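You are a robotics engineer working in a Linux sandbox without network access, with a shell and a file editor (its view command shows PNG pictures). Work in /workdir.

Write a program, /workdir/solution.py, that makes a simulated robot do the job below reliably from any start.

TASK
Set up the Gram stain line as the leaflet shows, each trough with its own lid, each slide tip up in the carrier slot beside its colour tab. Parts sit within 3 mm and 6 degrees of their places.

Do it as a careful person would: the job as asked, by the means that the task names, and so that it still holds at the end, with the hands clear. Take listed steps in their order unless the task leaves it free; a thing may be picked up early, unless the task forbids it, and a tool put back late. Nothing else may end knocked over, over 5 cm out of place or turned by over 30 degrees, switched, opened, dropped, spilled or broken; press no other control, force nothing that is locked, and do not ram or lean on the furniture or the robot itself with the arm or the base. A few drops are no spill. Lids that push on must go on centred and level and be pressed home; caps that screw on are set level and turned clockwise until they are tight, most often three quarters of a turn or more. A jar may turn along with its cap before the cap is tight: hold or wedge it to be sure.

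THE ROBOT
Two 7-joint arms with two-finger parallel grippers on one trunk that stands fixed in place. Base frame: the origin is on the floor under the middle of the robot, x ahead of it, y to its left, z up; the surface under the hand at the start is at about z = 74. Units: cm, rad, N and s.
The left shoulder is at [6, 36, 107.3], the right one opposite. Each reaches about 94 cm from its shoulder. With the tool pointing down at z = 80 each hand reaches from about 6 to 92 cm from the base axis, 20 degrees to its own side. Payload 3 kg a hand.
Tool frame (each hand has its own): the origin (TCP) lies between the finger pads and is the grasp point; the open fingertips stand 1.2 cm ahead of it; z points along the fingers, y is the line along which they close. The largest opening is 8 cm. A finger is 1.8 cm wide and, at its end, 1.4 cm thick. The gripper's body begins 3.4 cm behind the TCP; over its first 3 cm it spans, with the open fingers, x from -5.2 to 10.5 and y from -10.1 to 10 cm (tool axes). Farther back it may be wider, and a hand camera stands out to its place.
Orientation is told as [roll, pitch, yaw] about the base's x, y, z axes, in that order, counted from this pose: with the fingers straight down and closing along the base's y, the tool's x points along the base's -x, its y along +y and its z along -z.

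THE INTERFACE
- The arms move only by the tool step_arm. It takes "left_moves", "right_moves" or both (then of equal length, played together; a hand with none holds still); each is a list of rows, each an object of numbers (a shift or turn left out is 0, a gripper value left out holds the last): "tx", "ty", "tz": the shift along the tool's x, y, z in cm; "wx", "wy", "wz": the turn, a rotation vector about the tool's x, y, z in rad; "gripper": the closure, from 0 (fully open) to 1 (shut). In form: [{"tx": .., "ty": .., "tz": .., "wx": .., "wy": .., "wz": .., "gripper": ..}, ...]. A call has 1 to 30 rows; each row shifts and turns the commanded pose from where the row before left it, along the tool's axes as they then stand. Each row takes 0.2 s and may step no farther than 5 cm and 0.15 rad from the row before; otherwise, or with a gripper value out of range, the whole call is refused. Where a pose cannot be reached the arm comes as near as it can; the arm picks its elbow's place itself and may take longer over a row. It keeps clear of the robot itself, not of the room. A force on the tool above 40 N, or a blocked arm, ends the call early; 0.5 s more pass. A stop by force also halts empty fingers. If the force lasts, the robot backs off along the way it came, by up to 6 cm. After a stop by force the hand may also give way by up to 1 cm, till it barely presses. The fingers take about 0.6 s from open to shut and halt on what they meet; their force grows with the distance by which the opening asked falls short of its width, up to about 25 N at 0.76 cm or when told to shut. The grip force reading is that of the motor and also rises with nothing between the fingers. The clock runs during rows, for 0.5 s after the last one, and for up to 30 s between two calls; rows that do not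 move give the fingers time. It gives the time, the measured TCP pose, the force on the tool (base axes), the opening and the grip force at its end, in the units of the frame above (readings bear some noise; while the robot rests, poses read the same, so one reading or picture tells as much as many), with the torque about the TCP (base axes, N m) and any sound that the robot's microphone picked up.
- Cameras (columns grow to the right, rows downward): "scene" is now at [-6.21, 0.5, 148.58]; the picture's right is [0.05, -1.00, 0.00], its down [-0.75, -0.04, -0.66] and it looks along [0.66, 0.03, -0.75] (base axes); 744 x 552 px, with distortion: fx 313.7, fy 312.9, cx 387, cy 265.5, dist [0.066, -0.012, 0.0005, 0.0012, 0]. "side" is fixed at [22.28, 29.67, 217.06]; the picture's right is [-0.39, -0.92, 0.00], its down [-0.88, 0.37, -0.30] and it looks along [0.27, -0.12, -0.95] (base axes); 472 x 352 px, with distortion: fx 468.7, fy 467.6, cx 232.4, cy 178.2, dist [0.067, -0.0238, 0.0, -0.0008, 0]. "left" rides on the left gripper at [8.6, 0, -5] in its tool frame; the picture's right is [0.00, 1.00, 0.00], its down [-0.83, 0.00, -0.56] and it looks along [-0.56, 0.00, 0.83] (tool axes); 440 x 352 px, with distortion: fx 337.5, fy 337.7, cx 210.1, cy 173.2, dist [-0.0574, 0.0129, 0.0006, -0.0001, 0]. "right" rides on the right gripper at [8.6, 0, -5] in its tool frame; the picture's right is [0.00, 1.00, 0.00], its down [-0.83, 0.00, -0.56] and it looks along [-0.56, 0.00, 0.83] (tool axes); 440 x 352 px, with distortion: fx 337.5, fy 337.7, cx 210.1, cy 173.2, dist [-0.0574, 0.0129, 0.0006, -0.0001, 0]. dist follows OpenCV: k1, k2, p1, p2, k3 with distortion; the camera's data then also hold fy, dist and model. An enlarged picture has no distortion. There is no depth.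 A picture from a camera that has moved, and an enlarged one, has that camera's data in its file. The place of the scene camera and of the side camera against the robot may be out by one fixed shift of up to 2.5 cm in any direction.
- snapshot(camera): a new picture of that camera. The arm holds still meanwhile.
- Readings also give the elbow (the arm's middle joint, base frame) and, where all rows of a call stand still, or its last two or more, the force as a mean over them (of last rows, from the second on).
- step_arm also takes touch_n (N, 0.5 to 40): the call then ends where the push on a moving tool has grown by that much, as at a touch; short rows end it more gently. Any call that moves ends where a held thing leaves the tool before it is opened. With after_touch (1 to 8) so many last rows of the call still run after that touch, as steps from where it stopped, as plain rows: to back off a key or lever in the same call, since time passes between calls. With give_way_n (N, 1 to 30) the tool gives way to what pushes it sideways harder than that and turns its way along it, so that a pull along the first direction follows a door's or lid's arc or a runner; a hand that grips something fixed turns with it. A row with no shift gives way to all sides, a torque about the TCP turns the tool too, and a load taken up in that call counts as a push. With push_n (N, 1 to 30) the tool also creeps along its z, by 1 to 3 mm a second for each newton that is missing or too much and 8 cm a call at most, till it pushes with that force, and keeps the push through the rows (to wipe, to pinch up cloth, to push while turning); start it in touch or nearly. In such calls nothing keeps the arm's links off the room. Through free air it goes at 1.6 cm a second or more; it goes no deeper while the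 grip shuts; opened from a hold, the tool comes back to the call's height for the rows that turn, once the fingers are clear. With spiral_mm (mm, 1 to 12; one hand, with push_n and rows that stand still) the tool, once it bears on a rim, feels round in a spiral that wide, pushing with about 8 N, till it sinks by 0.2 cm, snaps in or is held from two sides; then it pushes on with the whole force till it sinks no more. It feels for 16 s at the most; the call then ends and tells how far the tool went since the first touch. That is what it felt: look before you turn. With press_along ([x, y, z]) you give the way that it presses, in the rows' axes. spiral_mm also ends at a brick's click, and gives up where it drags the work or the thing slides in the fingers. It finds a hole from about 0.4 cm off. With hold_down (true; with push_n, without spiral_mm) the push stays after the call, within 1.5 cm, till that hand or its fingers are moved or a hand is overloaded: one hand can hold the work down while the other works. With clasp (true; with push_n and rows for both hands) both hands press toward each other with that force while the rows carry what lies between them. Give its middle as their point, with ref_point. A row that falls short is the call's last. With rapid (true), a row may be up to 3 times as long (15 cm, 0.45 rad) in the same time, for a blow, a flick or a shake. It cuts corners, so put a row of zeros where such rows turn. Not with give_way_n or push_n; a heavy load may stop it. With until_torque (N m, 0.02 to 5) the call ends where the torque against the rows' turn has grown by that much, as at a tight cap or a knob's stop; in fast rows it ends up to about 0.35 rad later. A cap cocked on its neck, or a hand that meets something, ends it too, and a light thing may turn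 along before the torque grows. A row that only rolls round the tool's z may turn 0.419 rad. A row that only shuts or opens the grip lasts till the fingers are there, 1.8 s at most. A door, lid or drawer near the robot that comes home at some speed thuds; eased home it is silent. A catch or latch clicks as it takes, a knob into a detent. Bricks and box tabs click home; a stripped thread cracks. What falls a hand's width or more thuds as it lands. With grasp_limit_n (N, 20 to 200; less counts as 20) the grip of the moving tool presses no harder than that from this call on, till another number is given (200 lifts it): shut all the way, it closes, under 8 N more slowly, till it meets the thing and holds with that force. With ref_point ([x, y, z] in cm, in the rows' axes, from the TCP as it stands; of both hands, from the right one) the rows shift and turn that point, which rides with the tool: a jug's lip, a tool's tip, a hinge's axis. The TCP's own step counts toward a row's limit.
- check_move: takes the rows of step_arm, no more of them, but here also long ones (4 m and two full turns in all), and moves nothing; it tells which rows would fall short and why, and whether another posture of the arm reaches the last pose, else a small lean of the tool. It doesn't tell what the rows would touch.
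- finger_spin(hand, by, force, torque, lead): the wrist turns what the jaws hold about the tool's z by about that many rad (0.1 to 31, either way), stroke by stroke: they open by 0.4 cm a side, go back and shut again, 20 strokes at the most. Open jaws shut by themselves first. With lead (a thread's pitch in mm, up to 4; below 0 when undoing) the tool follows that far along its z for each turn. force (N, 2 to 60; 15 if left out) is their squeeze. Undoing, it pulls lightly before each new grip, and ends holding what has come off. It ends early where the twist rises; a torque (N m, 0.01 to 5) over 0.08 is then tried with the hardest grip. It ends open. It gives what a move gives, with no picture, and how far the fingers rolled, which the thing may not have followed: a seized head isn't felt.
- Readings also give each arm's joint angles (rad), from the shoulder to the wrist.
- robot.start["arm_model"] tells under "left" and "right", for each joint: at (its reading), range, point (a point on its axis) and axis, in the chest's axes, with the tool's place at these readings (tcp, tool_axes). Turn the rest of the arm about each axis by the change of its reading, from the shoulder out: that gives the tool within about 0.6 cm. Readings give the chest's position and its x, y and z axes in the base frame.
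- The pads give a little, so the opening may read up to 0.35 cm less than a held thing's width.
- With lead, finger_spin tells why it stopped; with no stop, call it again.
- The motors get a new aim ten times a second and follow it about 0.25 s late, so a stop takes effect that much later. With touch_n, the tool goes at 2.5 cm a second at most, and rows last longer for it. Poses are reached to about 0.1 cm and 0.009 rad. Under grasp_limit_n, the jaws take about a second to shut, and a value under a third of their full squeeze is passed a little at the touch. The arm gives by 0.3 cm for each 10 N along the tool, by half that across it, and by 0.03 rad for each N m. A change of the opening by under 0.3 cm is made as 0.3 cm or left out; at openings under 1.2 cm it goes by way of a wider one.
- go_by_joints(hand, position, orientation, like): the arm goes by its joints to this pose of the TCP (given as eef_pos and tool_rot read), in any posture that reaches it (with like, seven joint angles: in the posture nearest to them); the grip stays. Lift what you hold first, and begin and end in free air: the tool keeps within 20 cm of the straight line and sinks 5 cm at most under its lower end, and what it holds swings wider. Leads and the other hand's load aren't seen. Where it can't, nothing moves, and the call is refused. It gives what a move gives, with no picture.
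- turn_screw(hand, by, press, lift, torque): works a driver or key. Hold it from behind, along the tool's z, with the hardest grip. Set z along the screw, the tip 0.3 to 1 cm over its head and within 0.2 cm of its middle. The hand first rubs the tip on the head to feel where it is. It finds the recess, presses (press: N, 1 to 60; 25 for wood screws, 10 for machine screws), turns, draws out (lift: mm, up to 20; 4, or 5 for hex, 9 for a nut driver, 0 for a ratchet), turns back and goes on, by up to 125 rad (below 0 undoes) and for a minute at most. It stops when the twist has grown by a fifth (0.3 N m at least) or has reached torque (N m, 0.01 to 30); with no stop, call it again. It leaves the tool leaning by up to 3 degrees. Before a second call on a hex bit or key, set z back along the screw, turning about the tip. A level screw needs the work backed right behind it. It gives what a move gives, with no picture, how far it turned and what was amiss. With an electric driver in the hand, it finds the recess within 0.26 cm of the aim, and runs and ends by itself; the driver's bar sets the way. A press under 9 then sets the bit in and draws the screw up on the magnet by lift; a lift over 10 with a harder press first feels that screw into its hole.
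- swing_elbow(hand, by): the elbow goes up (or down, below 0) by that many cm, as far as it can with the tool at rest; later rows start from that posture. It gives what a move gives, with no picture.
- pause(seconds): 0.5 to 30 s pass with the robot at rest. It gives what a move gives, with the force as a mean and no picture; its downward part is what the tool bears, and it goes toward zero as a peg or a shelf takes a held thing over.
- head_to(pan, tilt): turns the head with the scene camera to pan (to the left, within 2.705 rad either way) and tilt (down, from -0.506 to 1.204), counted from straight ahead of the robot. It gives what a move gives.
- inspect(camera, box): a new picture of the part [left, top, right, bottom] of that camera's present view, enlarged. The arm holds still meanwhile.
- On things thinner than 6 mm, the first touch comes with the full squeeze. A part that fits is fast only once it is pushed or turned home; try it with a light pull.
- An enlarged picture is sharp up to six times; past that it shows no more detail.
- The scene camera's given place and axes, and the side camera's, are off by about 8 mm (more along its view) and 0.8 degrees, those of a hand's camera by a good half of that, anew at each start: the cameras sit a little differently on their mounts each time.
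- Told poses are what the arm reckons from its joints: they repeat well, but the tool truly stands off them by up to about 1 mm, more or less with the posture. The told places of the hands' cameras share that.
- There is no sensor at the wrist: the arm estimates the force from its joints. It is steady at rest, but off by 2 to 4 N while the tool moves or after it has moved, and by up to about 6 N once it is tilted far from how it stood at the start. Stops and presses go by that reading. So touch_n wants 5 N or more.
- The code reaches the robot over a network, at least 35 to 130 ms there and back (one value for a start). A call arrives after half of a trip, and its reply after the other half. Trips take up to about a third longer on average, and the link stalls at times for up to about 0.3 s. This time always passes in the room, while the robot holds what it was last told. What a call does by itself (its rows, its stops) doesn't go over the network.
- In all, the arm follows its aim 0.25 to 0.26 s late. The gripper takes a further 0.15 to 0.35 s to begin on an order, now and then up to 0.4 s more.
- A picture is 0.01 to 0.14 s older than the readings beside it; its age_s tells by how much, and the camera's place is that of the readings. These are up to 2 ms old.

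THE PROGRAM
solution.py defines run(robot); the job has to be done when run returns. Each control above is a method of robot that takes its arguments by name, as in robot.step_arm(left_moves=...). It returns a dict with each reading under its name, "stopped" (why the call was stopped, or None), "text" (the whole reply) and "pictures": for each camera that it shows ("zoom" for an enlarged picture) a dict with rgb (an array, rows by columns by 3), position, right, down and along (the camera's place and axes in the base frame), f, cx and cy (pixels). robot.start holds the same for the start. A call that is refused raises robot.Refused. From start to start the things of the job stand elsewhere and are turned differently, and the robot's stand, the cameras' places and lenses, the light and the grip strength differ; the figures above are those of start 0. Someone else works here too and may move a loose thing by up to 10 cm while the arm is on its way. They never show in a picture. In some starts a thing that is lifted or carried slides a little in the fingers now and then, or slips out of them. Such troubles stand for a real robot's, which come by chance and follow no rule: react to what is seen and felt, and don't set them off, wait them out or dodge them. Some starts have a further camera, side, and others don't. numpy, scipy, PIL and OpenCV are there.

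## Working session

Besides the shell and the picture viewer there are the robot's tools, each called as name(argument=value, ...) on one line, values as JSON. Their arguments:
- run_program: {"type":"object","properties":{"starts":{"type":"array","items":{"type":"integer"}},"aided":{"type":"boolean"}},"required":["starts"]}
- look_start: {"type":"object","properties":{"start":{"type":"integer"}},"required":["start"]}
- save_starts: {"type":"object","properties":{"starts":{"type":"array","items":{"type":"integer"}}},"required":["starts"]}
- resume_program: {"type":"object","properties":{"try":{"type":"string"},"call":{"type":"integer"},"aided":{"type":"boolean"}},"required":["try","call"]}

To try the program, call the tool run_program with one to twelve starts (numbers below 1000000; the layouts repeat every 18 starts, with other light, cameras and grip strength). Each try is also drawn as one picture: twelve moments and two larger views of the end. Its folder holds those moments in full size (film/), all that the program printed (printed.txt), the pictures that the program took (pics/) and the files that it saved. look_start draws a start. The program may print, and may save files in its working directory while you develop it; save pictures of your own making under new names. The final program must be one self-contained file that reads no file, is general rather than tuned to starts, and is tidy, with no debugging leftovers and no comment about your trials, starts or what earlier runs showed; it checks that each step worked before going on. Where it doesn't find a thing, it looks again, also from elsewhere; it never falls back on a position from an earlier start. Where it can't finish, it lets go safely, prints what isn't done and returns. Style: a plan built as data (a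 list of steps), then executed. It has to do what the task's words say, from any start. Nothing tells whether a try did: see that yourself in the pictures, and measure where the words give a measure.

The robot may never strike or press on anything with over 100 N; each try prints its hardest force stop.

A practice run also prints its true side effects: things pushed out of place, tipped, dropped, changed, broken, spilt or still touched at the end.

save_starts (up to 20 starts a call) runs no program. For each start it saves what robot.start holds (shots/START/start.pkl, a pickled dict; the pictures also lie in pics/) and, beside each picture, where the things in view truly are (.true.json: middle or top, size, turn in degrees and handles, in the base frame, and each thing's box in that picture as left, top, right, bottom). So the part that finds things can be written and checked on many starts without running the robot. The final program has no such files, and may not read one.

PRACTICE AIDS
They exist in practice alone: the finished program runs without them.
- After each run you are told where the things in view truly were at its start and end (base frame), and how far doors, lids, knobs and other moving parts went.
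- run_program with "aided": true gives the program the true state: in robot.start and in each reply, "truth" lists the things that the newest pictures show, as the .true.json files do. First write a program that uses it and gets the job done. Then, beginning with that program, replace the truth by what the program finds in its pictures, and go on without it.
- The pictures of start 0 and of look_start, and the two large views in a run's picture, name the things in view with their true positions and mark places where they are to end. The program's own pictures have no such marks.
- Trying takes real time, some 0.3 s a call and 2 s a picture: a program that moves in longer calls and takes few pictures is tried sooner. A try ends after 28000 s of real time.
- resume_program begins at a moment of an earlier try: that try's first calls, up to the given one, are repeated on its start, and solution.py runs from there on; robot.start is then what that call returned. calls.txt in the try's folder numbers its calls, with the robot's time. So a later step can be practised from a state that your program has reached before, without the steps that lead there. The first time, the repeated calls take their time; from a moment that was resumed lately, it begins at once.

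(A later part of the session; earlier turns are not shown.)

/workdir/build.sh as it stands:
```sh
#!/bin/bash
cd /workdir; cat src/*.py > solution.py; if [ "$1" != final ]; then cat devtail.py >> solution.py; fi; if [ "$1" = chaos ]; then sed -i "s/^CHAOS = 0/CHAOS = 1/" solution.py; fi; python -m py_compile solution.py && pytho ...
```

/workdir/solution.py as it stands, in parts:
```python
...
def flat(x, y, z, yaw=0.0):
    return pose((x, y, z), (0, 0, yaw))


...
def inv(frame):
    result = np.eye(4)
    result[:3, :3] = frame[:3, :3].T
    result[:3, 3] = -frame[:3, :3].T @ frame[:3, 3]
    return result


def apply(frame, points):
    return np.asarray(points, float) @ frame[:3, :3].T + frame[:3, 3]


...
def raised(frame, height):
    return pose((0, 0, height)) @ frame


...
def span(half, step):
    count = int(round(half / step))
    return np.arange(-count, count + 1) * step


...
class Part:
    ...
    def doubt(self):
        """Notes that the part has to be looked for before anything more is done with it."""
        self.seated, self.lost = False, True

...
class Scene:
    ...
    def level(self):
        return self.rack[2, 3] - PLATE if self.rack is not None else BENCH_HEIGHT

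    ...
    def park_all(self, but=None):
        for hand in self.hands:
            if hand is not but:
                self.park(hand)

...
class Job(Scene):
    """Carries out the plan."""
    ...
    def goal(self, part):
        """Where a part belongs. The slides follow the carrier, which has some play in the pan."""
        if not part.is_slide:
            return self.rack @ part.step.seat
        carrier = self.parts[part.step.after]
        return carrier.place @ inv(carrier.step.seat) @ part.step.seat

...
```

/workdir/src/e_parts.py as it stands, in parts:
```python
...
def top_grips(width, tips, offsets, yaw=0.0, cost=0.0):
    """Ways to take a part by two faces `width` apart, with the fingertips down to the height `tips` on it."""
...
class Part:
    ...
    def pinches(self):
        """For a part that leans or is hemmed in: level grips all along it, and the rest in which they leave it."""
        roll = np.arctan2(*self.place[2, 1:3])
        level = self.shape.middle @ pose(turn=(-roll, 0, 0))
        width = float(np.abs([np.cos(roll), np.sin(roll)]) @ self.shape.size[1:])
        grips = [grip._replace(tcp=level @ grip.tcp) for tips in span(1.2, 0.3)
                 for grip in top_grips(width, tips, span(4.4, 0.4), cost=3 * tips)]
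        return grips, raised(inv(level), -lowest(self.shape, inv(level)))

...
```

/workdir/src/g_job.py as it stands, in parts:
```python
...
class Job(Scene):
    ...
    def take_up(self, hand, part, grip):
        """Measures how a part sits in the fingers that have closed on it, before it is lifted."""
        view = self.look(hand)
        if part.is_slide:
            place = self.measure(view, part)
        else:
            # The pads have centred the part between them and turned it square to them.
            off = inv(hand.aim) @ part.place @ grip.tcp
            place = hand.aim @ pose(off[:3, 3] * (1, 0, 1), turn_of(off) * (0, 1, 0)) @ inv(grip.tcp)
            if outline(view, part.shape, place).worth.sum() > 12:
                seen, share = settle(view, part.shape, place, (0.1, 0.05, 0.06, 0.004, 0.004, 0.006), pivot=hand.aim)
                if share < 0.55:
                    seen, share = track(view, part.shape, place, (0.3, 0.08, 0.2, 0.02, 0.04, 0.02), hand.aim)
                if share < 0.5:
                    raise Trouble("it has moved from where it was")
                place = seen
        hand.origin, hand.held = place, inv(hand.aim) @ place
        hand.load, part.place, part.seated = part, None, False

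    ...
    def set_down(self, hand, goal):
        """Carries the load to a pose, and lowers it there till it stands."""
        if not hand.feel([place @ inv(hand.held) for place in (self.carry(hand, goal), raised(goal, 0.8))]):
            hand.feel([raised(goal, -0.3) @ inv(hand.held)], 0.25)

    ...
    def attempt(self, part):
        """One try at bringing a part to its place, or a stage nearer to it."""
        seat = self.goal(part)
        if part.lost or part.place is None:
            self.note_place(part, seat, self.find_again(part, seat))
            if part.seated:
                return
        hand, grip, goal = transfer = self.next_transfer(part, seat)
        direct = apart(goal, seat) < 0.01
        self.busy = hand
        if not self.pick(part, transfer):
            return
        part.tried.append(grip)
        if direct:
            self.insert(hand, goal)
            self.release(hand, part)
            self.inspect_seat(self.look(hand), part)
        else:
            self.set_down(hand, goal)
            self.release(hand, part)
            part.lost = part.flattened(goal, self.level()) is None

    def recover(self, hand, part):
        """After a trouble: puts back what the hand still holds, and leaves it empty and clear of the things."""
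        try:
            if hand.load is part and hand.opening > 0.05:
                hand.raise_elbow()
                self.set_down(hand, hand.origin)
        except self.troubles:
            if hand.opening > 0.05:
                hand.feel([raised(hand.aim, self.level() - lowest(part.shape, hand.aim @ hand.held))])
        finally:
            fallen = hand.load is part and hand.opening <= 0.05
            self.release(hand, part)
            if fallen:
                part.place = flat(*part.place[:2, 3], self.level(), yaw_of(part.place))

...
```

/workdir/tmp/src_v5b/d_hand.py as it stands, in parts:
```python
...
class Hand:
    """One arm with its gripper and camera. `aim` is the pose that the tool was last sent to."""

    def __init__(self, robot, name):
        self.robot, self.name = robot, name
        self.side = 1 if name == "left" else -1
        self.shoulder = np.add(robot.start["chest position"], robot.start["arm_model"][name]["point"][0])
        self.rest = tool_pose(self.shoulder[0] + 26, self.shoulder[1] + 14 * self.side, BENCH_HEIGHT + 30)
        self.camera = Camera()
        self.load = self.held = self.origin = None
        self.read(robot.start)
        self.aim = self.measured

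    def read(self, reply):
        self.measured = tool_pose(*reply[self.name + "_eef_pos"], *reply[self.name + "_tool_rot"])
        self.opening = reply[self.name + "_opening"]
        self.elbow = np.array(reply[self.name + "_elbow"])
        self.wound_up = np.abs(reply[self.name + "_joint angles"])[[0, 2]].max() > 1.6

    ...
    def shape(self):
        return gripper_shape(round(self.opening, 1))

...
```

run_program(starts=[77])

```text
start 77: the program ran to its end; ended at 585 s after 322 calls; force stops 0; side effects: none; picture: runs/026_start77/film.png
truly, at the start (base frame, cm): purple stain trough middle [75.6, -47.7, 77.0], turned -104.0 degrees; purple trough lid middle [81.9, 39.9, 75.3], turned -57.0 degrees; brown stain trough middle [54.2, 24.9, 77.0], turned 51.0 degrees; brown trough lid middle [57.5, -47.9, 75.3], turned -1.0 degrees; white stain trough middle [71.5, -36.1, 77.0], turned -77.0 degrees; white trough lid middle [72.5, 20.6, 75.3], turned -103.0 degrees; red stain trough middle [56.5, 42.3, 77.0], turned -35.0 degrees; red trough lid middle [51.2, -33.3, 75.3], turned -159.0 degrees; drip pan middle [50.9, 10.4, 75.1], turned 15.0 degrees; slide carrier middle [51.9, -7.6, 75.7], turned 1.0 degrees; green-tipped slide middle [77.6, -8.8, 78.6], turned -90.0 degrees; pink-tipped slide middle [77.5, 8.0, 78.6], turned -90.0 degrees; blue-tipped slide middle [77.6, -20.0, 78.6], turned -90.0 degrees; yellow-tipped slide middle [77.3, -3.2, 78.6], turned -90.0 degrees; orange-tipped slide middle [77.5, 2.4, 78.6], turned -90.0 degrees; white-tipped slide middle [77.3, -14.4, 78.6], turned -90.0 degrees
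truly, at the end (base frame, cm): purple stain trough middle [65.2, 10.4, 77.5], turned -90.0 degrees; purple trough lid middle [65.1, 10.3, 81.1], turned -90.0 degrees; brown stain trough middle [65.2, 2.7, 77.5], turned 90.0 degrees; brown trough lid middle [65.2, 2.7, 81.1], turned -89.0 degrees; white stain trough middle [65.3, -4.9, 77.5], turned -90.0 degrees; white trough lid middle [65.3, -4.9, 81.1], turned -90.0 degrees; red stain trough middle [65.2, -12.5, 77.5], turned -90.0 degrees; red trough lid middle [65.2, -12.4, 81.1], turned 90.0 degrees; drip pan middle [65.2, -20.0, 75.6], turned 90.0 degrees; slide carrier middle [65.1, -20.1, 76.6], turned -90.0 degrees; green-tipped slide middle [61.4, -20.1, 79.1], turned -90.0 degrees; pink-tipped slide middle [62.8, -20.0, 79.1], turned -89.0 degrees; blue-tipped slide middle [64.3, -20.1, 79.1], turned -90.0 degrees; yellow-tipped slide middle [65.8, -20.1, 79.1], turned -90.0 degrees; orange-tipped slide middle [67.3, -20.1, 79.1], turned -90.0 degrees; white-tipped slide middle [68.8, -20.1, 79.1], turned -89.0 degrees
The stain line is set up.
clock 584.7 real 911 calls 322
```

```bash
cd /workdir && cat runs/026_start77/printed.txt; grep -n -i "slip\|left the\|IDENT\|detour\|choose\|recover\|free_spots" runs/026_start77/log.txt | cut -c1-230 | head -50
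```

```text
The stain line is set up.
clock 584.7 real 911 calls 322
29: 61.6 choose purple trough ('right', 4.8, '[63.46 10.24 79.78|0.000 -0.000 0.003]', '[74.02 -47.24 79.28|0.000 -0.000 -0.239]') (0.4s)
56:117.8 choose brown trough ('left', 4.8, '[65.18 2.65 79.78|0.000 -0.000 0.003]', '[54.13 24.76 79.28|-0.000 -0.000 -0.677]') (0.8s)
84:150.1 choose white trough ('right', 4.8, '[65.20 -4.95 79.78|0.000 -0.000 0.003]', '[71.55 -36.08 79.28|0.000 -0.000 0.236]') (0.7s)
112:181.9 choose red trough ('left', 4.8, '[61.93 -12.56 79.78|0.000 -0.000 0.003]', '[54.53 39.47 79.28|0.000 -0.000 0.967]') (1.0s)
138:208.3 choose purple lid ('left', 1.4, '[64.36 10.25 82.31|0.000 -0.100 0.003]', '[81.14 39.51 76.51|-0.000 -0.100 0.571]') (0.9s)
165:239.9 choose brown lid ('right', 1.4, '[65.18 2.65 82.23|0.000 -0.000 0.003]', '[57.68 -48.03 76.43|0.000 -0.000 1.560]') (0.6s)
193:271.6 choose white lid ('left', 3.6, '[65.20 -4.95 82.23|0.000 -0.000 -1.568]', '[72.45 20.55 76.43|0.000 -0.000 -1.789]') (0.9s)
230:312.1 IDENT white lid 2 target [65.14 -4.73 81.49] (array([65.25, -4.8 , 81.01]), 'tilt 0')  (6s)
232:312.1 choose red lid ('right', 1.4, '[65.23 -12.55 82.23|0.000 -0.000 0.003]', '[51.39 -33.47 76.43|0.000 -0.000 1.940]') (0.3s)
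258:342.6 choose teal drip pan ('right', 0.3, '[60.00 -20.17 77.18|0.000 -0.200 1.574]', '[49.39 15.27 76.68|0.000 -0.200 0.276]') (2.7s)
284:372.1 choose black carrier ('right', 3.6, '[69.25 -20.14 78.84|0.000 0.300 0.003]', '[51.83 -3.74 78.04|0.000 0.300 1.593]') (6.0s)
309:406.1 choose white slide ('right', 2.6, '[69.00 -20.14 82.33|0.000 -0.000 0.003]', '[77.44 -14.40 81.93|0.000 0.000 0.003]') (0.2s)
330:429.1 choose orange slide ('right', 2.6, '[67.50 -20.11 82.48|0.000 -0.200 0.011]', '[77.39 2.40 82.08|0.000 -0.200 0.003]') (0.9s)
351:457.0 choose yellow slide ('right', 2.6, '[66.00 -20.15 82.48|-0.000 -0.200 -0.005]', '[77.41 -3.20 82.08|0.000 -0.200 0.003]') (0.6s)
372:484.5 choose blue slide ('right', 2.6, '[64.50 -20.17 82.33|-0.000 -0.000 -0.005]', '[77.46 -20.00 81.93|0.000 0.000 0.003]') (0.3s)
395:514.9 choose pink slide ('left', 2.6, '[63.00 -20.24 82.48|0.000 -0.200 -0.021]', '[77.38 8.00 82.08|0.000 -0.200 0.003]') (0.8s)
422:552.6 choose green slide ('right', 2.6, '[61.50 -20.19 82.41|-0.000 -0.100 0.011]', '[77.42 -8.80 82.01|0.000 -0.100 0.003]') (0.5s)
```

```bash
cd /workdir && sed -n 276,290p runs/026_start77/log.txt | cut -c1-170; N=$(sed -n 270,283p runs/026_start77/log.txt | grep -o '#[0-9]* [lr] ' | tail -1 | tr -dc 0-9); echo $N; ./py tmp/dumpstate.py 026_start77:$N && ./build.sh && cat tmp/states.py >> solution.py && cat >> solution.py <<'EOF'
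_p2 = Job.prepare
def prepare(self):
    _p2(self)
    for k, p in self.parts.items():
        if k[0] in ('trough', 'lid', 'drip pan'): p.place, p.seated, p.lost = self.goal(p), True, False
    c = self.parts['carrier', 'black']; c.place = flat(54, -4, self.level()); c.doubt()
    for p in self.parts.values():
        if p.is_slide: p.seated = True; p.place = p.place
Job.prepare = prepare
Job.review = lambda self: self.park_all()
EOF
python -m py_compile solution.py
```

```text
372.1 release right teal drip pan ('[65.28 -19.96 74.53|0.002 0.003 -3.137]', '') (0.0s)
372.1     fit [-0.1    0.196 -0.002 -0.002] [0.8  0.   0.   0.28 0.61]
372.1     track teal [0.05 0.01 -0.02|0.003 0.002 0.003] 0.95
372.1     settle teal [65.40 -20.07 74.97|-0.000 -0.109 -0.002] 0.57
372.1     settle teal [64.92 -20.14 75.10|0.008 0.108 0.001] 0.57
372.1     settle teal [65.21 -19.41 74.98|0.246 -0.001 0.001] 0.66
372.1     settle teal [65.21 -20.25 74.96|-0.252 0.005 0.006] 0.78
372.1 inspect_seat teal drip pan (True, '[65.25 -20.15 74.48|0.000 0.000 0.003]') (1.5s)
372.1 choose black carrier ('right', 3.6, '[69.25 -20.14 78.84|0.000 0.300 0.003]', '[51.83 -3.74 78.04|0.000 0.300 1.593]') (6.0s)
381.9   #211 r 8  [51.9, -1.43, 85.68] [0.005, 0.302, 1.588] F [-0.1, 0.5, -0.1] o 4.41   
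381.9     track black [0.21 0.03 -0.00|-0.000 0.000 0.002] 1.00
381.9     track black [-1.41 0.07 -0.02|-0.000 -0.000 0.002] 1.00
387.2   #214 r 17 {'touch_n': 7.0} [51.84, -3.56, 78.14] [-0.003, 0.302, 1.595] F [1.8, 1.0, 0.5] o 4.41   
388.7   #215 r 1 {'grasp_limit_n': 200} [51.84, -3.56, 78.14] [-0.003, 0.302, 1.595] F [1.6, 1.0, 0.4] o 3.55   
388.7     settle black [51.88 -7.52 73.94|-0.003 -0.001 1.596] 1.00
208
026_start77:208 208 step_arm 372.1 [('drip pan', 'teal'), ('carrier', 'black'), ('slide', 'white'), ('slide', 'orange'), ('slide', 'yellow'), ('slide', 'blue'), ('slide', 'pink'), ('slide', 'green')]
```

resume_program(try="025_start77", call=248)

```text
start 77: the program ran to its end; ended at 1028 s after 173 calls; force stops 0; side effects: none; picture: runs/027_start77/film.png
truly, at the start (base frame, cm): purple stain trough middle [75.6, -47.7, 77.0], turned -104.0 degrees; purple trough lid middle [81.9, 39.9, 75.3], turned -57.0 degrees; brown stain trough middle [54.2, 24.9, 77.0], turned 51.0 degrees; brown trough lid middle [57.5, -47.9, 75.3], turned -1.0 degrees; white stain trough middle [71.5, -36.1, 77.0], turned -77.0 degrees; white trough lid middle [72.5, 20.6, 75.3], turned -103.0 degrees; red stain trough middle [56.5, 42.3, 77.0], turned -35.0 degrees; red trough lid middle [51.2, -33.3, 75.3], turned -159.0 degrees; drip pan middle [50.9, 10.4, 75.1], turned 15.0 degrees; slide carrier middle [51.9, -7.6, 75.7], turned 1.0 degrees; green-tipped slide middle [77.6, -8.8, 78.6], turned -90.0 degrees; pink-tipped slide middle [77.5, 8.0, 78.6], turned -90.0 degrees; blue-tipped slide middle [77.6, -20.0, 78.6], turned -90.0 degrees; yellow-tipped slide middle [77.3, -3.2, 78.6], turned -90.0 degrees; orange-tipped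 slide middle [77.5, 2.4, 78.6], turned -90.0 degrees; white-tipped slide middle [77.3, -14.4, 78.6], turned -90.0 degrees
truly, at the end (base frame, cm): purple stain trough middle [65.1, 10.3, 77.5], turned -90.0 degrees; purple trough lid middle [65.1, 10.4, 81.1], turned -90.0 degrees; brown stain trough middle [65.3, 2.7, 77.5], turned 90.0 degrees; brown trough lid middle [65.3, 2.7, 81.1], turned -90.0 degrees; white stain trough middle [65.2, -4.9, 77.5], turned -90.0 degrees; white trough lid middle [65.1, -4.9, 81.1], turned -90.0 degrees; red stain trough middle [65.2, -12.5, 77.5], turned 90.0 degrees; red trough lid middle [65.2, -12.5, 81.1], turned 90.0 degrees; drip pan middle [65.2, -20.1, 75.6], turned 90.0 degrees; slide carrier middle [65.2, -20.0, 76.6], turned 90.0 degrees; green-tipped slide middle [77.6, -8.8, 78.6], turned -90.0 degrees; pink-tipped slide middle [77.5, 8.0, 78.6], turned -90.0 degrees; blue-tipped slide middle [77.6, -20.0, 78.6], turned -90.0 degrees; yellow-tipped slide middle [77.3, -3.2, 78.6], turned -90.0 degrees; orange-tipped slide middle [77.5, 2.4, 78.6], turned -90.0 degrees; white-tipped slide middle [77.3, -14.4, 78.6], turned -90.0 degrees
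black carrier: the fingers did not close on it
black carrier: the fingers did not close on it
black carrier: it is not where it was
The stain line is set up.
clock 1027.9 real 1676 calls 173
```

```bash
cd /workdir && grep -v "    settle\|    fit\|swing" runs/027_start77/log.txt | cut -c1-200 | head -120
```

```text
450.1   #4 r 16  [51.08, 2.64, 91.45] [-0.002, 0.007, -0.592] F [-1.3, -0.1, -0.2] o 8.0   
453.6   #7 r 14  [51.39, -4.2, 91.45] [-0.002, -0.002, 0.707] F [-0.9, 1.8, -0.4] o 8.0   
457.3   #10 r 15  [58.3, -5.27, 91.51] [0.0, 0.005, 2.108] F [0.0, 0.1, -0.3] o 8.0   
460.9   #13 r 14  [60.82, 0.78, 91.36] [0.0, 0.0, -2.878] F [-1.4, 0.7, 1.9] o 8.0   
460.9 IDENT black carrier 4 target [55.5  -0.5  75.68] (array([56.07, -0.26, 76.05]), 'tilt 78')  (52s)
460.9 find_again black carrier [54.41 -0.31 75.69|1.357 0.005 1.602] (53.1s)
460.9 choose black carrier None (0.0s)
460.9 choose black carrier None (0.0s)
460.9 choose black carrier None (0.0s)
460.9 choose black carrier None (0.0s)
460.9 detour black carrier  (0.0s)
460.9 choose black carrier None (0.0s)
460.9 choose black carrier None (0.0s)
460.9 choose black carrier None (0.0s)
460.9 choose black carrier None (0.0s)
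460.9 detour black carrier  (0.7s)
497.3   #15 r 29  [32.39, -49.55, 103.72] [0.0, -0.004, 0.039] F [-1.3, -0.1, 1.4] o 8.0   
498.3   #16 r 2  [32.09, -50.17, 103.9] [-0.002, -0.002, 0.007] F [-0.5, 0.7, -1.4] o 8.0   
498.3 free_spots black carrier 46 (0.8s)
498.3 choose black carrier ('right', 4.087717342772361, '[51.13 17.81 77.90|0.000 -0.000 1.574]', '[56.11 -1.45 77.86|-0.000 0.005 1.602]') (13.0s)
532.3   #19 r 16  [56.1, -1.5, 85.85] [0.0, 0.007, 1.599] F [-0.4, -0.5, -1.0] o 4.91   
532.3     track black [-0.02 -0.01 0.00|-0.000 0.000 0.001] 0.91
536.7   #22 r 17 {'touch_n': 7.0} [56.19, -1.56, 78.01] [0.0, 0.007, 1.606] F [-0.8, 0.5, 0.2] o 4.91   
538.5   #23 r 1 {'grasp_limit_n': 200} [56.17, -1.56, 78.01] [0.0, 0.007, 1.606] F [0.1, 1.3, -0.5] o 3.55   
540.0   #24 r 1  [56.17, -1.56, 78.02] [0.0, 0.007, 1.606] F [0.1, 1.2, -0.4] o 4.33   
542.0   #25 r 7  [56.16, -1.48, 85.95] [0.0, 0.007, 1.606] F [0.2, 1.9, -1.5] o 4.33   
542.0 release right black carrier ('[54.42 -0.33 75.69|1.356 0.005 1.602]', '') (0.0s)
542.0 recover right black carrier  (0.0s)
545.8   #26 r 16  [32.28, -50.22, 103.96] [0.004, 0.004, 0.007] F [-0.5, 1.0, -2.3] o 8.0   
550.5   #29 r 16  [50.39, 2.63, 91.51] [-0.002, 0.002, -0.578] F [-1.2, 1.1, -0.5] o 8.0   
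555.3   #33 r 14  [50.85, -3.98, 91.36] [0.003, -0.005, 0.712] F [-0.4, 0.4, -1.6] o 8.0   
559.1   #36 r 15  [57.76, -5.11, 91.39] [0.004, 0.004, 2.112] F [-3.5, -1.4, -0.2] o 8.0   
563.8   #40 r 14  [60.23, 1.03, 91.36] [0.005, 0.0, -2.866] F [-1.6, 1.5, 0.1] o 8.0   
565.1 IDENT black carrier 4 target [54.92 -0.33 75.68] (array([56.22, -0.24, 76.11]), 'tilt 77')  (25s)
565.1 find_again black carrier [54.57 -0.32 75.73|1.344 0.007 1.611] (25.6s)
565.1 choose black carrier None (0.0s)
565.1 choose black carrier None (0.0s)
565.1 choose black carrier None (0.0s)
565.1 choose black carrier None (0.0s)
565.1 detour black carrier  (0.0s)
565.1 choose black carrier None (0.0s)
565.1 choose black carrier None (0.0s)
565.1 choose black carrier None (0.0s)
565.1 choose black carrier None (0.0s)
565.1 detour black carrier  (0.7s)
597.3   #43 r 29  [32.36, -49.56, 103.76] [0.0, -0.002, 0.045] F [-1.7, -0.2, -0.8] o 8.0   
598.3   #44 r 2  [32.07, -50.16, 103.94] [0.0, -0.003, 0.004] F [-0.5, 0.4, -0.2] o 8.0   
598.3 free_spots black carrier 48 (0.9s)
598.3 choose black carrier ('right', 4.122569562555026, '[51.13 17.81 77.91|0.000 -0.000 1.574]', '[56.27 -1.43 77.92|0.000 0.007 1.611]') (12.1s)
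632.4   #47 r 16  [56.23, -1.42, 86.0] [-0.003, 0.007, 1.613] F [0.6, 0.6, -1.1] o 4.91   
632.4     track black [-0.01 -0.00 -0.02|0.001 0.001 0.001] 0.92
637.0   #50 r 18 {'touch_n': 7.0} [56.32, -1.48, 78.01] [0.007, 0.007, 1.613] F [-1.5, -1.8, 0.9] o 4.91   
638.8   #51 r 1 {'grasp_limit_n': 200} [56.32, -1.48, 78.01] [0.007, 0.007, 1.613] F [-1.7, -1.8, 0.8] o 3.55   
640.3   #52 r 1  [56.32, -1.48, 78.01] [0.007, 0.007, 1.613] F [-1.7, -1.8, 0.9] o 4.37   
642.3   #53 r 7  [56.33, -1.47, 86.01] [0.004, 0.007, 1.613] F [1.4, -0.6, 0.2] o 4.37   
642.3 release right black carrier ('[54.57 -0.33 75.70|1.345 0.008 1.612]', '') (0.0s)
642.3 recover right black carrier  (0.0s)
646.1   #54 r 16  [32.07, -50.02, 104.13] [0.005, 0.003, -0.004] F [-2.3, 2.1, -0.8] o 8.0   
650.9   #57 r 16  [50.44, 2.7, 91.5] [0.002, 0.003, -0.581] F [-1.9, 0.0, -0.9] o 8.0   
655.7   #61 r 14  [50.79, -3.88, 91.52] [-0.003, 0.004, 0.712] F [-0.2, 1.3, -0.2] o 8.0   
659.4   #64 r 15  [57.75, -5.04, 91.54] [0.001, 0.002, 2.117] F [0.7, 1.7, 0.3] o 8.0   
664.4   #68 r 14  [60.17, 1.09, 91.55] [0.004, 0.0, -2.862] F [-0.3, 0.5, 0.3] o 8.0   
665.8 IDENT black carrier 4 target [54.88 -0.25 75.78] (array([56.33, -0.25, 76.13]), 'tilt 76')  (29s)
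665.8 find_again black carrier [54.68 -0.33 75.73|1.331 0.008 1.614] (30.3s)
665.8 choose black carrier None (0.0s)
665.8 choose black carrier None (0.0s)
665.8 choose black carrier None (0.0s)
665.8 choose black carrier None (0.0s)
665.8 detour black carrier  (0.0s)
665.8 choose black carrier None (0.0s)
665.8 choose black carrier None (0.0s)
665.8 choose black carrier None (0.0s)
665.8 choose black carrier None (0.0s)
665.8 detour black carrier  (0.4s)
701.9   #71 r 29  [32.11, -49.4, 103.68] [0.002, -0.001, 0.037] F [-1.2, 1.6, -1.1] o 8.0   
702.9   #72 r 2  [31.82, -49.97, 103.83] [0.0, 0.0, 0.0] F [-1.3, 1.6, 0.7] o 8.0   
702.9 free_spots black carrier 48 (0.5s)
702.9 choose black carrier ('left', 4.157631204786693, '[51.13 17.81 77.93|0.000 -0.000 -1.568]', '[56.38 -1.44 77.94|0.000 -0.008 -1.527]') (7.7s)
737.0   #75 l 17  [56.4, -1.38, 85.96] [0.002, -0.005, -1.525] F [-3.0, -3.0, 0.0] o 4.99   
737.0     track black [-0.04 -0.14 0.01|-0.002 -0.001 -0.007] 0.12
739.1   #78 l 1  [56.42, -1.35, 85.97] [0.004, -0.005, -1.523] F [-3.0, -2.9, 0.0] o 5.81   
741.1   #79 l 7  [56.37, -1.27, 93.96] [0.002, -0.005, -1.523] F [-2.4, -1.3, -0.1] o 5.81   
741.1 release left black carrier ('[54.68 -0.33 75.73|1.331 0.008 1.614]', '') (0.0s)
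741.1 recover left black carrier  (0.0s)
744.9   #80 l 16  [32.03, 50.22, 103.78] [-0.007, 0.0, -0.003] F [-1.2, -1.9, 0.6] o 8.0   
752.3   #83 l 30  [56.89, 6.1, 91.26] [-0.002, 0.004, 2.929] F [-1.4, -0.5, -1.4] o 8.0   
755.8   #86 l 14  [54.16, 12.12, 91.26] [0.002, -0.003, -2.045] F [-1.8, -1.7, -0.2] o 8.0   
759.7   #89 l 15  [47.28, 10.58, 91.35] [-0.003, 0.0, -0.649] F [-3.1, -2.5, 0.6] o 8.0   
763.2   #92 l 14  [47.33, 3.92, 91.36] [0.003, 0.002, 0.647] F [-2.5, -2.4, -0.3] o 8.0   
763.2 IDENT black carrier 4 target [51.68  7.17 75.68] (array([51.76,  7.08, 75.7 ]), 'tilt 91')  (58s)
763.2 find_again black carrier [53.48 7.11 75.78|1.571 -0.000 -1.562] (59.0s)
763.2 choose black carrier None (0.0s)
763.2 choose black carrier None (0.0s)
763.2 choose black carrier None (0.0s)
763.2 choose black carrier None (0.0s)
763.2 detour black carrier  (0.0s)
763.2 choose black carrier None (0.0s)
796.8   #94 l 15  [31.81, 50.05, 103.93] [-0.003, -0.007, 0.005] F [-3.4, -0.8, -0.3] o 8.0   
798.2 free_spots black carrier 68 (0.8s)
798.2 choose black carrier None (0.0s)
798.2 choose black carrier None (0.0s)
798.2 choose black carrier None (0.0s)
798.2 detour black carrier  (1.7s)
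798.2 free_spots black carrier 68 (0.7s)
798.2 choose black carrier ('left', 3.4, '[51.13 19.01 77.88|0.000 -0.000 -1.568]', '[51.78 7.09 77.88|0.000 -0.000 -1.562]') (126.5s)
833.4   #99 l 16  [51.87, 7.15, 85.88] [0.004, 0.002, -1.558] F [-2.3, -1.2, -0.1] o 4.21   
833.4     track black [0.01 -0.01 -0.04|0.000 0.000 -0.001] 0.98
833.4     track black [0.16 -0.01 -0.04|0.000 0.000 -0.001] 0.98
838.1   #102 l 18 {'touch_n': 7.0} [51.66, 7.17, 77.88] [0.003, -0.007, -1.566] F [-1.0, -2.0, 1.4] o 4.21   
839.6   #103 l 1 {'grasp_limit_n': 200} [51.66, 7.17, 77.89] [0.001, -0.007, -1.566] F [-1.2, -1.9, 1.7] o 3.35   
839.6 pick black carrier (True, '[53.39 7.07 75.69|1.572 -0.000 -1.564]', '') (0.7s)
842.5   #105 l 10  [51.1, 19.12, 80.0] [-0.004, 0.002, -1.567] F [-1.2, -2.1, -1.2] o 3.35   
842.5     track black [0.01 0.01 -0.02|-0.001 0.003 0.001] 0.97
842.5 check_hold left ('[52.82 19.00 77.78|1.567 0.008 -1.565]', '') (0.1s)
844.0   #107 l 4 {'touch_n': 7.0} [51.09, 19.15, 78.79] [0.005, -0.009, -1.567] F [-1.9, -3.1, -0.7] o 3.35   
845.8   #108 l 5 {'touch_n': 7.0} [51.09, 19.12, 77.92] [0.005, -0.007, -1.567] F [-0.9, -1.0, 1.2] o 3.35 the force on the tool changed by  
847.3   #109 l 1  [51.09, 19.12, 77.92] [0.005, -0.007, -1.567] F [-1.0, -0.8, 1.0] o 4.13   
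849.2   #110 l 7  [51.03, 19.27, 85.85] [0.005, -0.007, -1.567] F [-1.2, -2.0, 1.5] o 4.13   
849.2 release left black carrier ('[52.79 19.07 75.70|1.575 -0.001 -1.566]', '') (0.0s)
849.2 choose black carrier None (0.0s)
```

View /workdir/runs/027_start77/film.png

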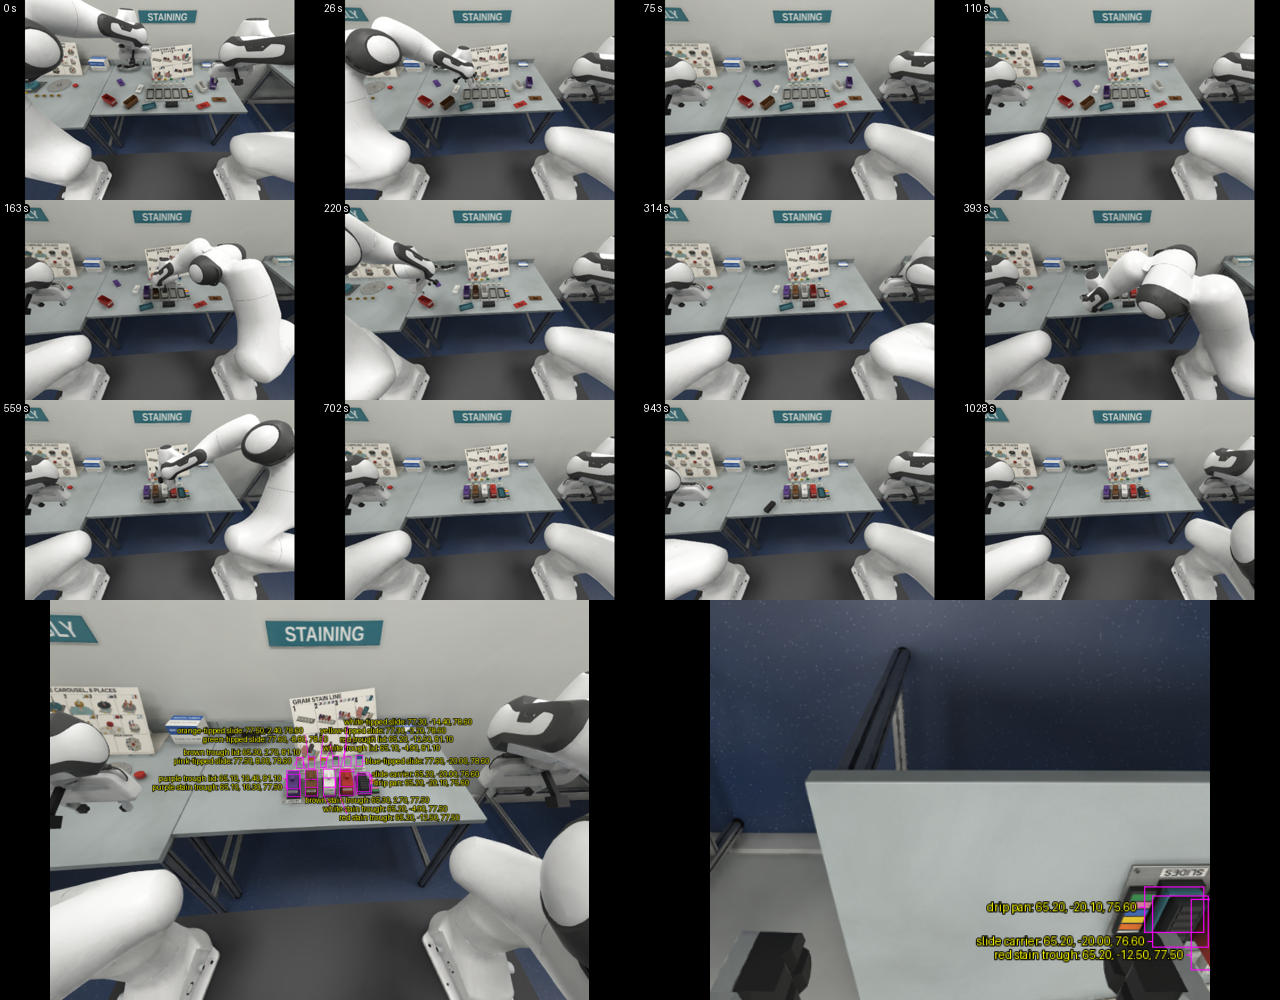

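```bash
cd /workdir && python - <<'EOF'
p='src/e_parts.py'; s=open(p).read()
a=s.index("        width = float(np.abs([np.cos(roll)"); b=s.index("        return grips, raised(inv(level)")
s=s[:a]+'''        points, grips = apply(inv(level), self.shape.points), []
        breadth = self.shape.size[1 if abs(np.tan(roll)) < 1 else 2]
        for tips in span(1.2, 0.3):
            across = points[points[:, 2] > tips + 0.2, 1]
            if len(across) and np.ptp(across) > breadth - 0.05:
                between = level @ flat(0, (across.min() + across.max()) / 2, 0)
                grips += [grip._replace(tcp=between @ grip.tcp)
                          for grip in top_grips(np.ptp(across), tips, span(4.4, 0.4), cost=3 * tips)]
'''+s[b:]
open(p,'w').write(s)
p='src/d_hand.py'; s=open(p).read()
s=s.replace("self.load = self.held = self.origin = None","self.load = self.held = self.refuge = None")
s=s.replace('''    """One arm with its gripper and camera. `aim` is the pose that the tool was last sent to."""
''','''    """One arm with its gripper and camera.

    `aim` is the pose that the tool was last sent to, and `refuge` where its load is put down after a trouble.
    """
''')
open(p,'w').write(s)
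p='src/g_job.py'; s=open(p).read()
s=s.replace("hand.origin","hand.refuge")
s=s.replace('''        else:
            self.set_down(hand, goal)
''','''        else:
            hand.refuge = goal
            self.set_down(hand, goal)
''')
s=s.replace("After a trouble: puts back what","After a trouble: puts down what")
open(p,'w').write(s)
EOF
grep -n "origin" devtail.py tmp/states.py | cut -c1-100 | head; grep "choose.*(\'\|IDENT\|inspect_seat" runs/027_start77/log.txt | cut -c1-200 | tail -8
cat > tmp/h77.py <<'EOF'
_p2 = Job.prepare
def prepare(self):
    _p2(self)
    for k, p in self.parts.items():
        if k[0] in ('trough', 'lid', 'drip pan'): p.place, p.seated, p.lost = self.goal(p), True, False
    c = self.parts['carrier', 'black']; c.place = flat(54, -4, self.level()); c.doubt()
    for p in self.parts.values():
        if p.is_slide: p.seated = True
Job.prepare = prepare
Job.review = lambda self: self.park_all()
EOF
./build.sh && cat tmp/states.py tmp/h77.py >> solution.py && python -m py_compile solution.py
```

```text
devtail.py:81:_wrap(Job, 'pick', lambda s, r, p, t: (r, _pp(t.hand.origin), _true(p))); _wrap(Job, '
460.9 IDENT black carrier 4 target [55.5  -0.5  75.68] (array([56.07, -0.26, 76.05]), 'tilt 78')  (52s)
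565.1 IDENT black carrier 4 target [54.92 -0.33 75.68] (array([56.22, -0.24, 76.11]), 'tilt 77')  (25s)
665.8 IDENT black carrier 4 target [54.88 -0.25 75.78] (array([56.33, -0.25, 76.13]), 'tilt 76')  (29s)
763.2 IDENT black carrier 4 target [51.68  7.17 75.68] (array([51.76,  7.08, 75.7 ]), 'tilt 91')  (58s)
977.0 inspect_seat black carrier (np.False_, '[64.61 -19.91 75.77|-0.018 0.189 -0.013]') (1.0s)
991.7 IDENT black carrier 4 target [ 64.93 -19.88  77.44] (array([ 65.12, -19.89,  76.53]), 'tilt 0')  (30s)
```

resume_program(try="025_start77", call=248)

```text
start 77: the program ran to its end; ended at 538 s after 24 calls; force stops 0; side effects: gs carrier is still touched; picture: runs/028_start77/film.png
truly, at the start (base frame, cm): purple stain trough middle [75.6, -47.7, 77.0], turned -104.0 degrees; purple trough lid middle [81.9, 39.9, 75.3], turned -57.0 degrees; brown stain trough middle [54.2, 24.9, 77.0], turned 51.0 degrees; brown trough lid middle [57.5, -47.9, 75.3], turned -1.0 degrees; white stain trough middle [71.5, -36.1, 77.0], turned -77.0 degrees; white trough lid middle [72.5, 20.6, 75.3], turned -103.0 degrees; red stain trough middle [56.5, 42.3, 77.0], turned -35.0 degrees; red trough lid middle [51.2, -33.3, 75.3], turned -159.0 degrees; drip pan middle [50.9, 10.4, 75.1], turned 15.0 degrees; slide carrier middle [51.9, -7.6, 75.7], turned 1.0 degrees; green-tipped slide middle [77.6, -8.8, 78.6], turned -90.0 degrees; pink-tipped slide middle [77.5, 8.0, 78.6], turned -90.0 degrees; blue-tipped slide middle [77.6, -20.0, 78.6], turned -90.0 degrees; yellow-tipped slide middle [77.3, -3.2, 78.6], turned -90.0 degrees; orange-tipped slide middle [77.5, 2.4, 78.6], turned -90.0 degrees; white-tipped slide middle [77.3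, -14.4, 78.6], turned -90.0 degrees
truly, at the end (base frame, cm): purple stain trough middle [65.1, 10.3, 77.5], turned -90.0 degrees; purple trough lid middle [65.1, 10.4, 81.1], turned -90.0 degrees; brown stain trough middle [65.3, 2.7, 77.5], turned 90.0 degrees; brown trough lid middle [65.3, 2.7, 81.1], turned -90.0 degrees; white stain trough middle [65.2, -4.9, 77.5], turned -90.0 degrees; white trough lid middle [65.1, -4.9, 81.1], turned -90.0 degrees; red stain trough middle [65.2, -12.5, 77.5], turned 90.0 degrees; red trough lid middle [65.2, -12.5, 81.1], turned 90.0 degrees; drip pan middle [65.2, -20.1, 75.6], turned 90.0 degrees; slide carrier middle [56.1, -0.4, 76.2], turned -180.0 degrees; green-tipped slide middle [77.6, -8.8, 78.6], turned -90.0 degrees; pink-tipped slide middle [77.5, 8.0, 78.6], turned -90.0 degrees; blue-tipped slide middle [77.6, -20.0, 78.6], turned -90.0 degrees; yellow-tipped slide middle [77.3, -3.2, 78.6], turned -90.0 degrees; orange-tipped slide middle [77.5, 2.4, 78.6], turned -90.0 degrees; white-tipped slide middle [77.3, -14.4, 78.6], turned -90.0 degrees
Traceback (most recent call last):
  File "solution.py", line 1741, in run
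    try: _run(_Proxy(robot))
         ~~~~^^^^^^^^^^^^^^^
  File "solution.py", line 1629, in run
    job.execute()
    ~~~~~~~~~~~^^
  File "solution.py", line 1619, in execute
    self.do_step(part)
    ~~~~~~~~~~~~^^^^^^
  File "solution.py", line 1590, in do_step
    self.attempt(part)
    ~~~~~~~~~~~~^^^^^^
  File "solution.py", line 1554, in attempt
    if not self.pick(part, transfer):
           ~~~~~~~~~^^^^^^^^^^^^^^^^
  File "solution.py", line 1704, in g
    _log(name, *[x.name for x in a if hasattr(x, 'name')], show(self, r, *a) if show else '', '(%.1fs)' % (_tm.process_time() - t)); return r
                                                           ~~~~^^^^^^^^^^^^^
  File "solution.py", line 1711, in <lambda>
    _wrap(Job, 'pick', lambda s, r, p, t: (r, _pp(t.hand.origin), _true(p))); _wrap(Job, 'check_hold', lambda s, r, h: (_pp(h.aim @ h.held), _true(h.load)))
                                                  ^^^^^^^^^^^^^
AttributeError: 'Hand' object has no attribute 'origin'

clock 537.9 real 206 calls 24
```

```bash
cd /workdir && sed -i 's/t.hand.origin/t.hand.refuge/' devtail.py && ./build.sh && cat tmp/states.py tmp/h77.py >> solution.py && python -m py_compile solution.py
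```

```text
(no output)
```

resume_program(try="025_start77", call=248)

```text
start 77: the program ran to its end; ended at 796 s after 109 calls; force stops 0; side effects: none; picture: runs/029_start77/film.png
truly, at the start (base frame, cm): purple stain trough middle [75.6, -47.7, 77.0], turned -104.0 degrees; purple trough lid middle [81.9, 39.9, 75.3], turned -57.0 degrees; brown stain trough middle [54.2, 24.9, 77.0], turned 51.0 degrees; brown trough lid middle [57.5, -47.9, 75.3], turned -1.0 degrees; white stain trough middle [71.5, -36.1, 77.0], turned -77.0 degrees; white trough lid middle [72.5, 20.6, 75.3], turned -103.0 degrees; red stain trough middle [56.5, 42.3, 77.0], turned -35.0 degrees; red trough lid middle [51.2, -33.3, 75.3], turned -159.0 degrees; drip pan middle [50.9, 10.4, 75.1], turned 15.0 degrees; slide carrier middle [51.9, -7.6, 75.7], turned 1.0 degrees; green-tipped slide middle [77.6, -8.8, 78.6], turned -90.0 degrees; pink-tipped slide middle [77.5, 8.0, 78.6], turned -90.0 degrees; blue-tipped slide middle [77.6, -20.0, 78.6], turned -90.0 degrees; yellow-tipped slide middle [77.3, -3.2, 78.6], turned -90.0 degrees; orange-tipped slide middle [77.5, 2.4, 78.6], turned -90.0 degrees; white-tipped slide middle [77.3, -14.4, 78.6], turned -90.0 degrees
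truly, at the end (base frame, cm): purple stain trough middle [65.1, 10.3, 77.5], turned -90.0 degrees; purple trough lid middle [65.1, 10.4, 81.1], turned -90.0 degrees; brown stain trough middle [65.3, 2.7, 77.5], turned 90.0 degrees; brown trough lid middle [65.3, 2.7, 81.1], turned -90.0 degrees; white stain trough middle [65.2, -4.9, 77.5], turned -90.0 degrees; white trough lid middle [65.1, -4.9, 81.1], turned -90.0 degrees; red stain trough middle [65.2, -12.5, 77.5], turned 90.0 degrees; red trough lid middle [65.2, -12.5, 81.1], turned 90.0 degrees; drip pan middle [65.2, -20.1, 75.6], turned 90.0 degrees; slide carrier middle [65.2, -20.1, 76.6], turned 90.0 degrees; green-tipped slide middle [77.6, -8.8, 78.6], turned -90.0 degrees; pink-tipped slide middle [77.5, 8.0, 78.6], turned -90.0 degrees; blue-tipped slide middle [77.6, -20.0, 78.6], turned -90.0 degrees; yellow-tipped slide middle [77.3, -3.2, 78.6], turned -90.0 degrees; orange-tipped slide middle [77.5, 2.4, 78.6], turned -90.0 degrees; white-tipped slide middle [77.3, -14.4, 78.6], turned -90.0 degrees
The stain line is set up.
clock 795.8 real 603 calls 109
```

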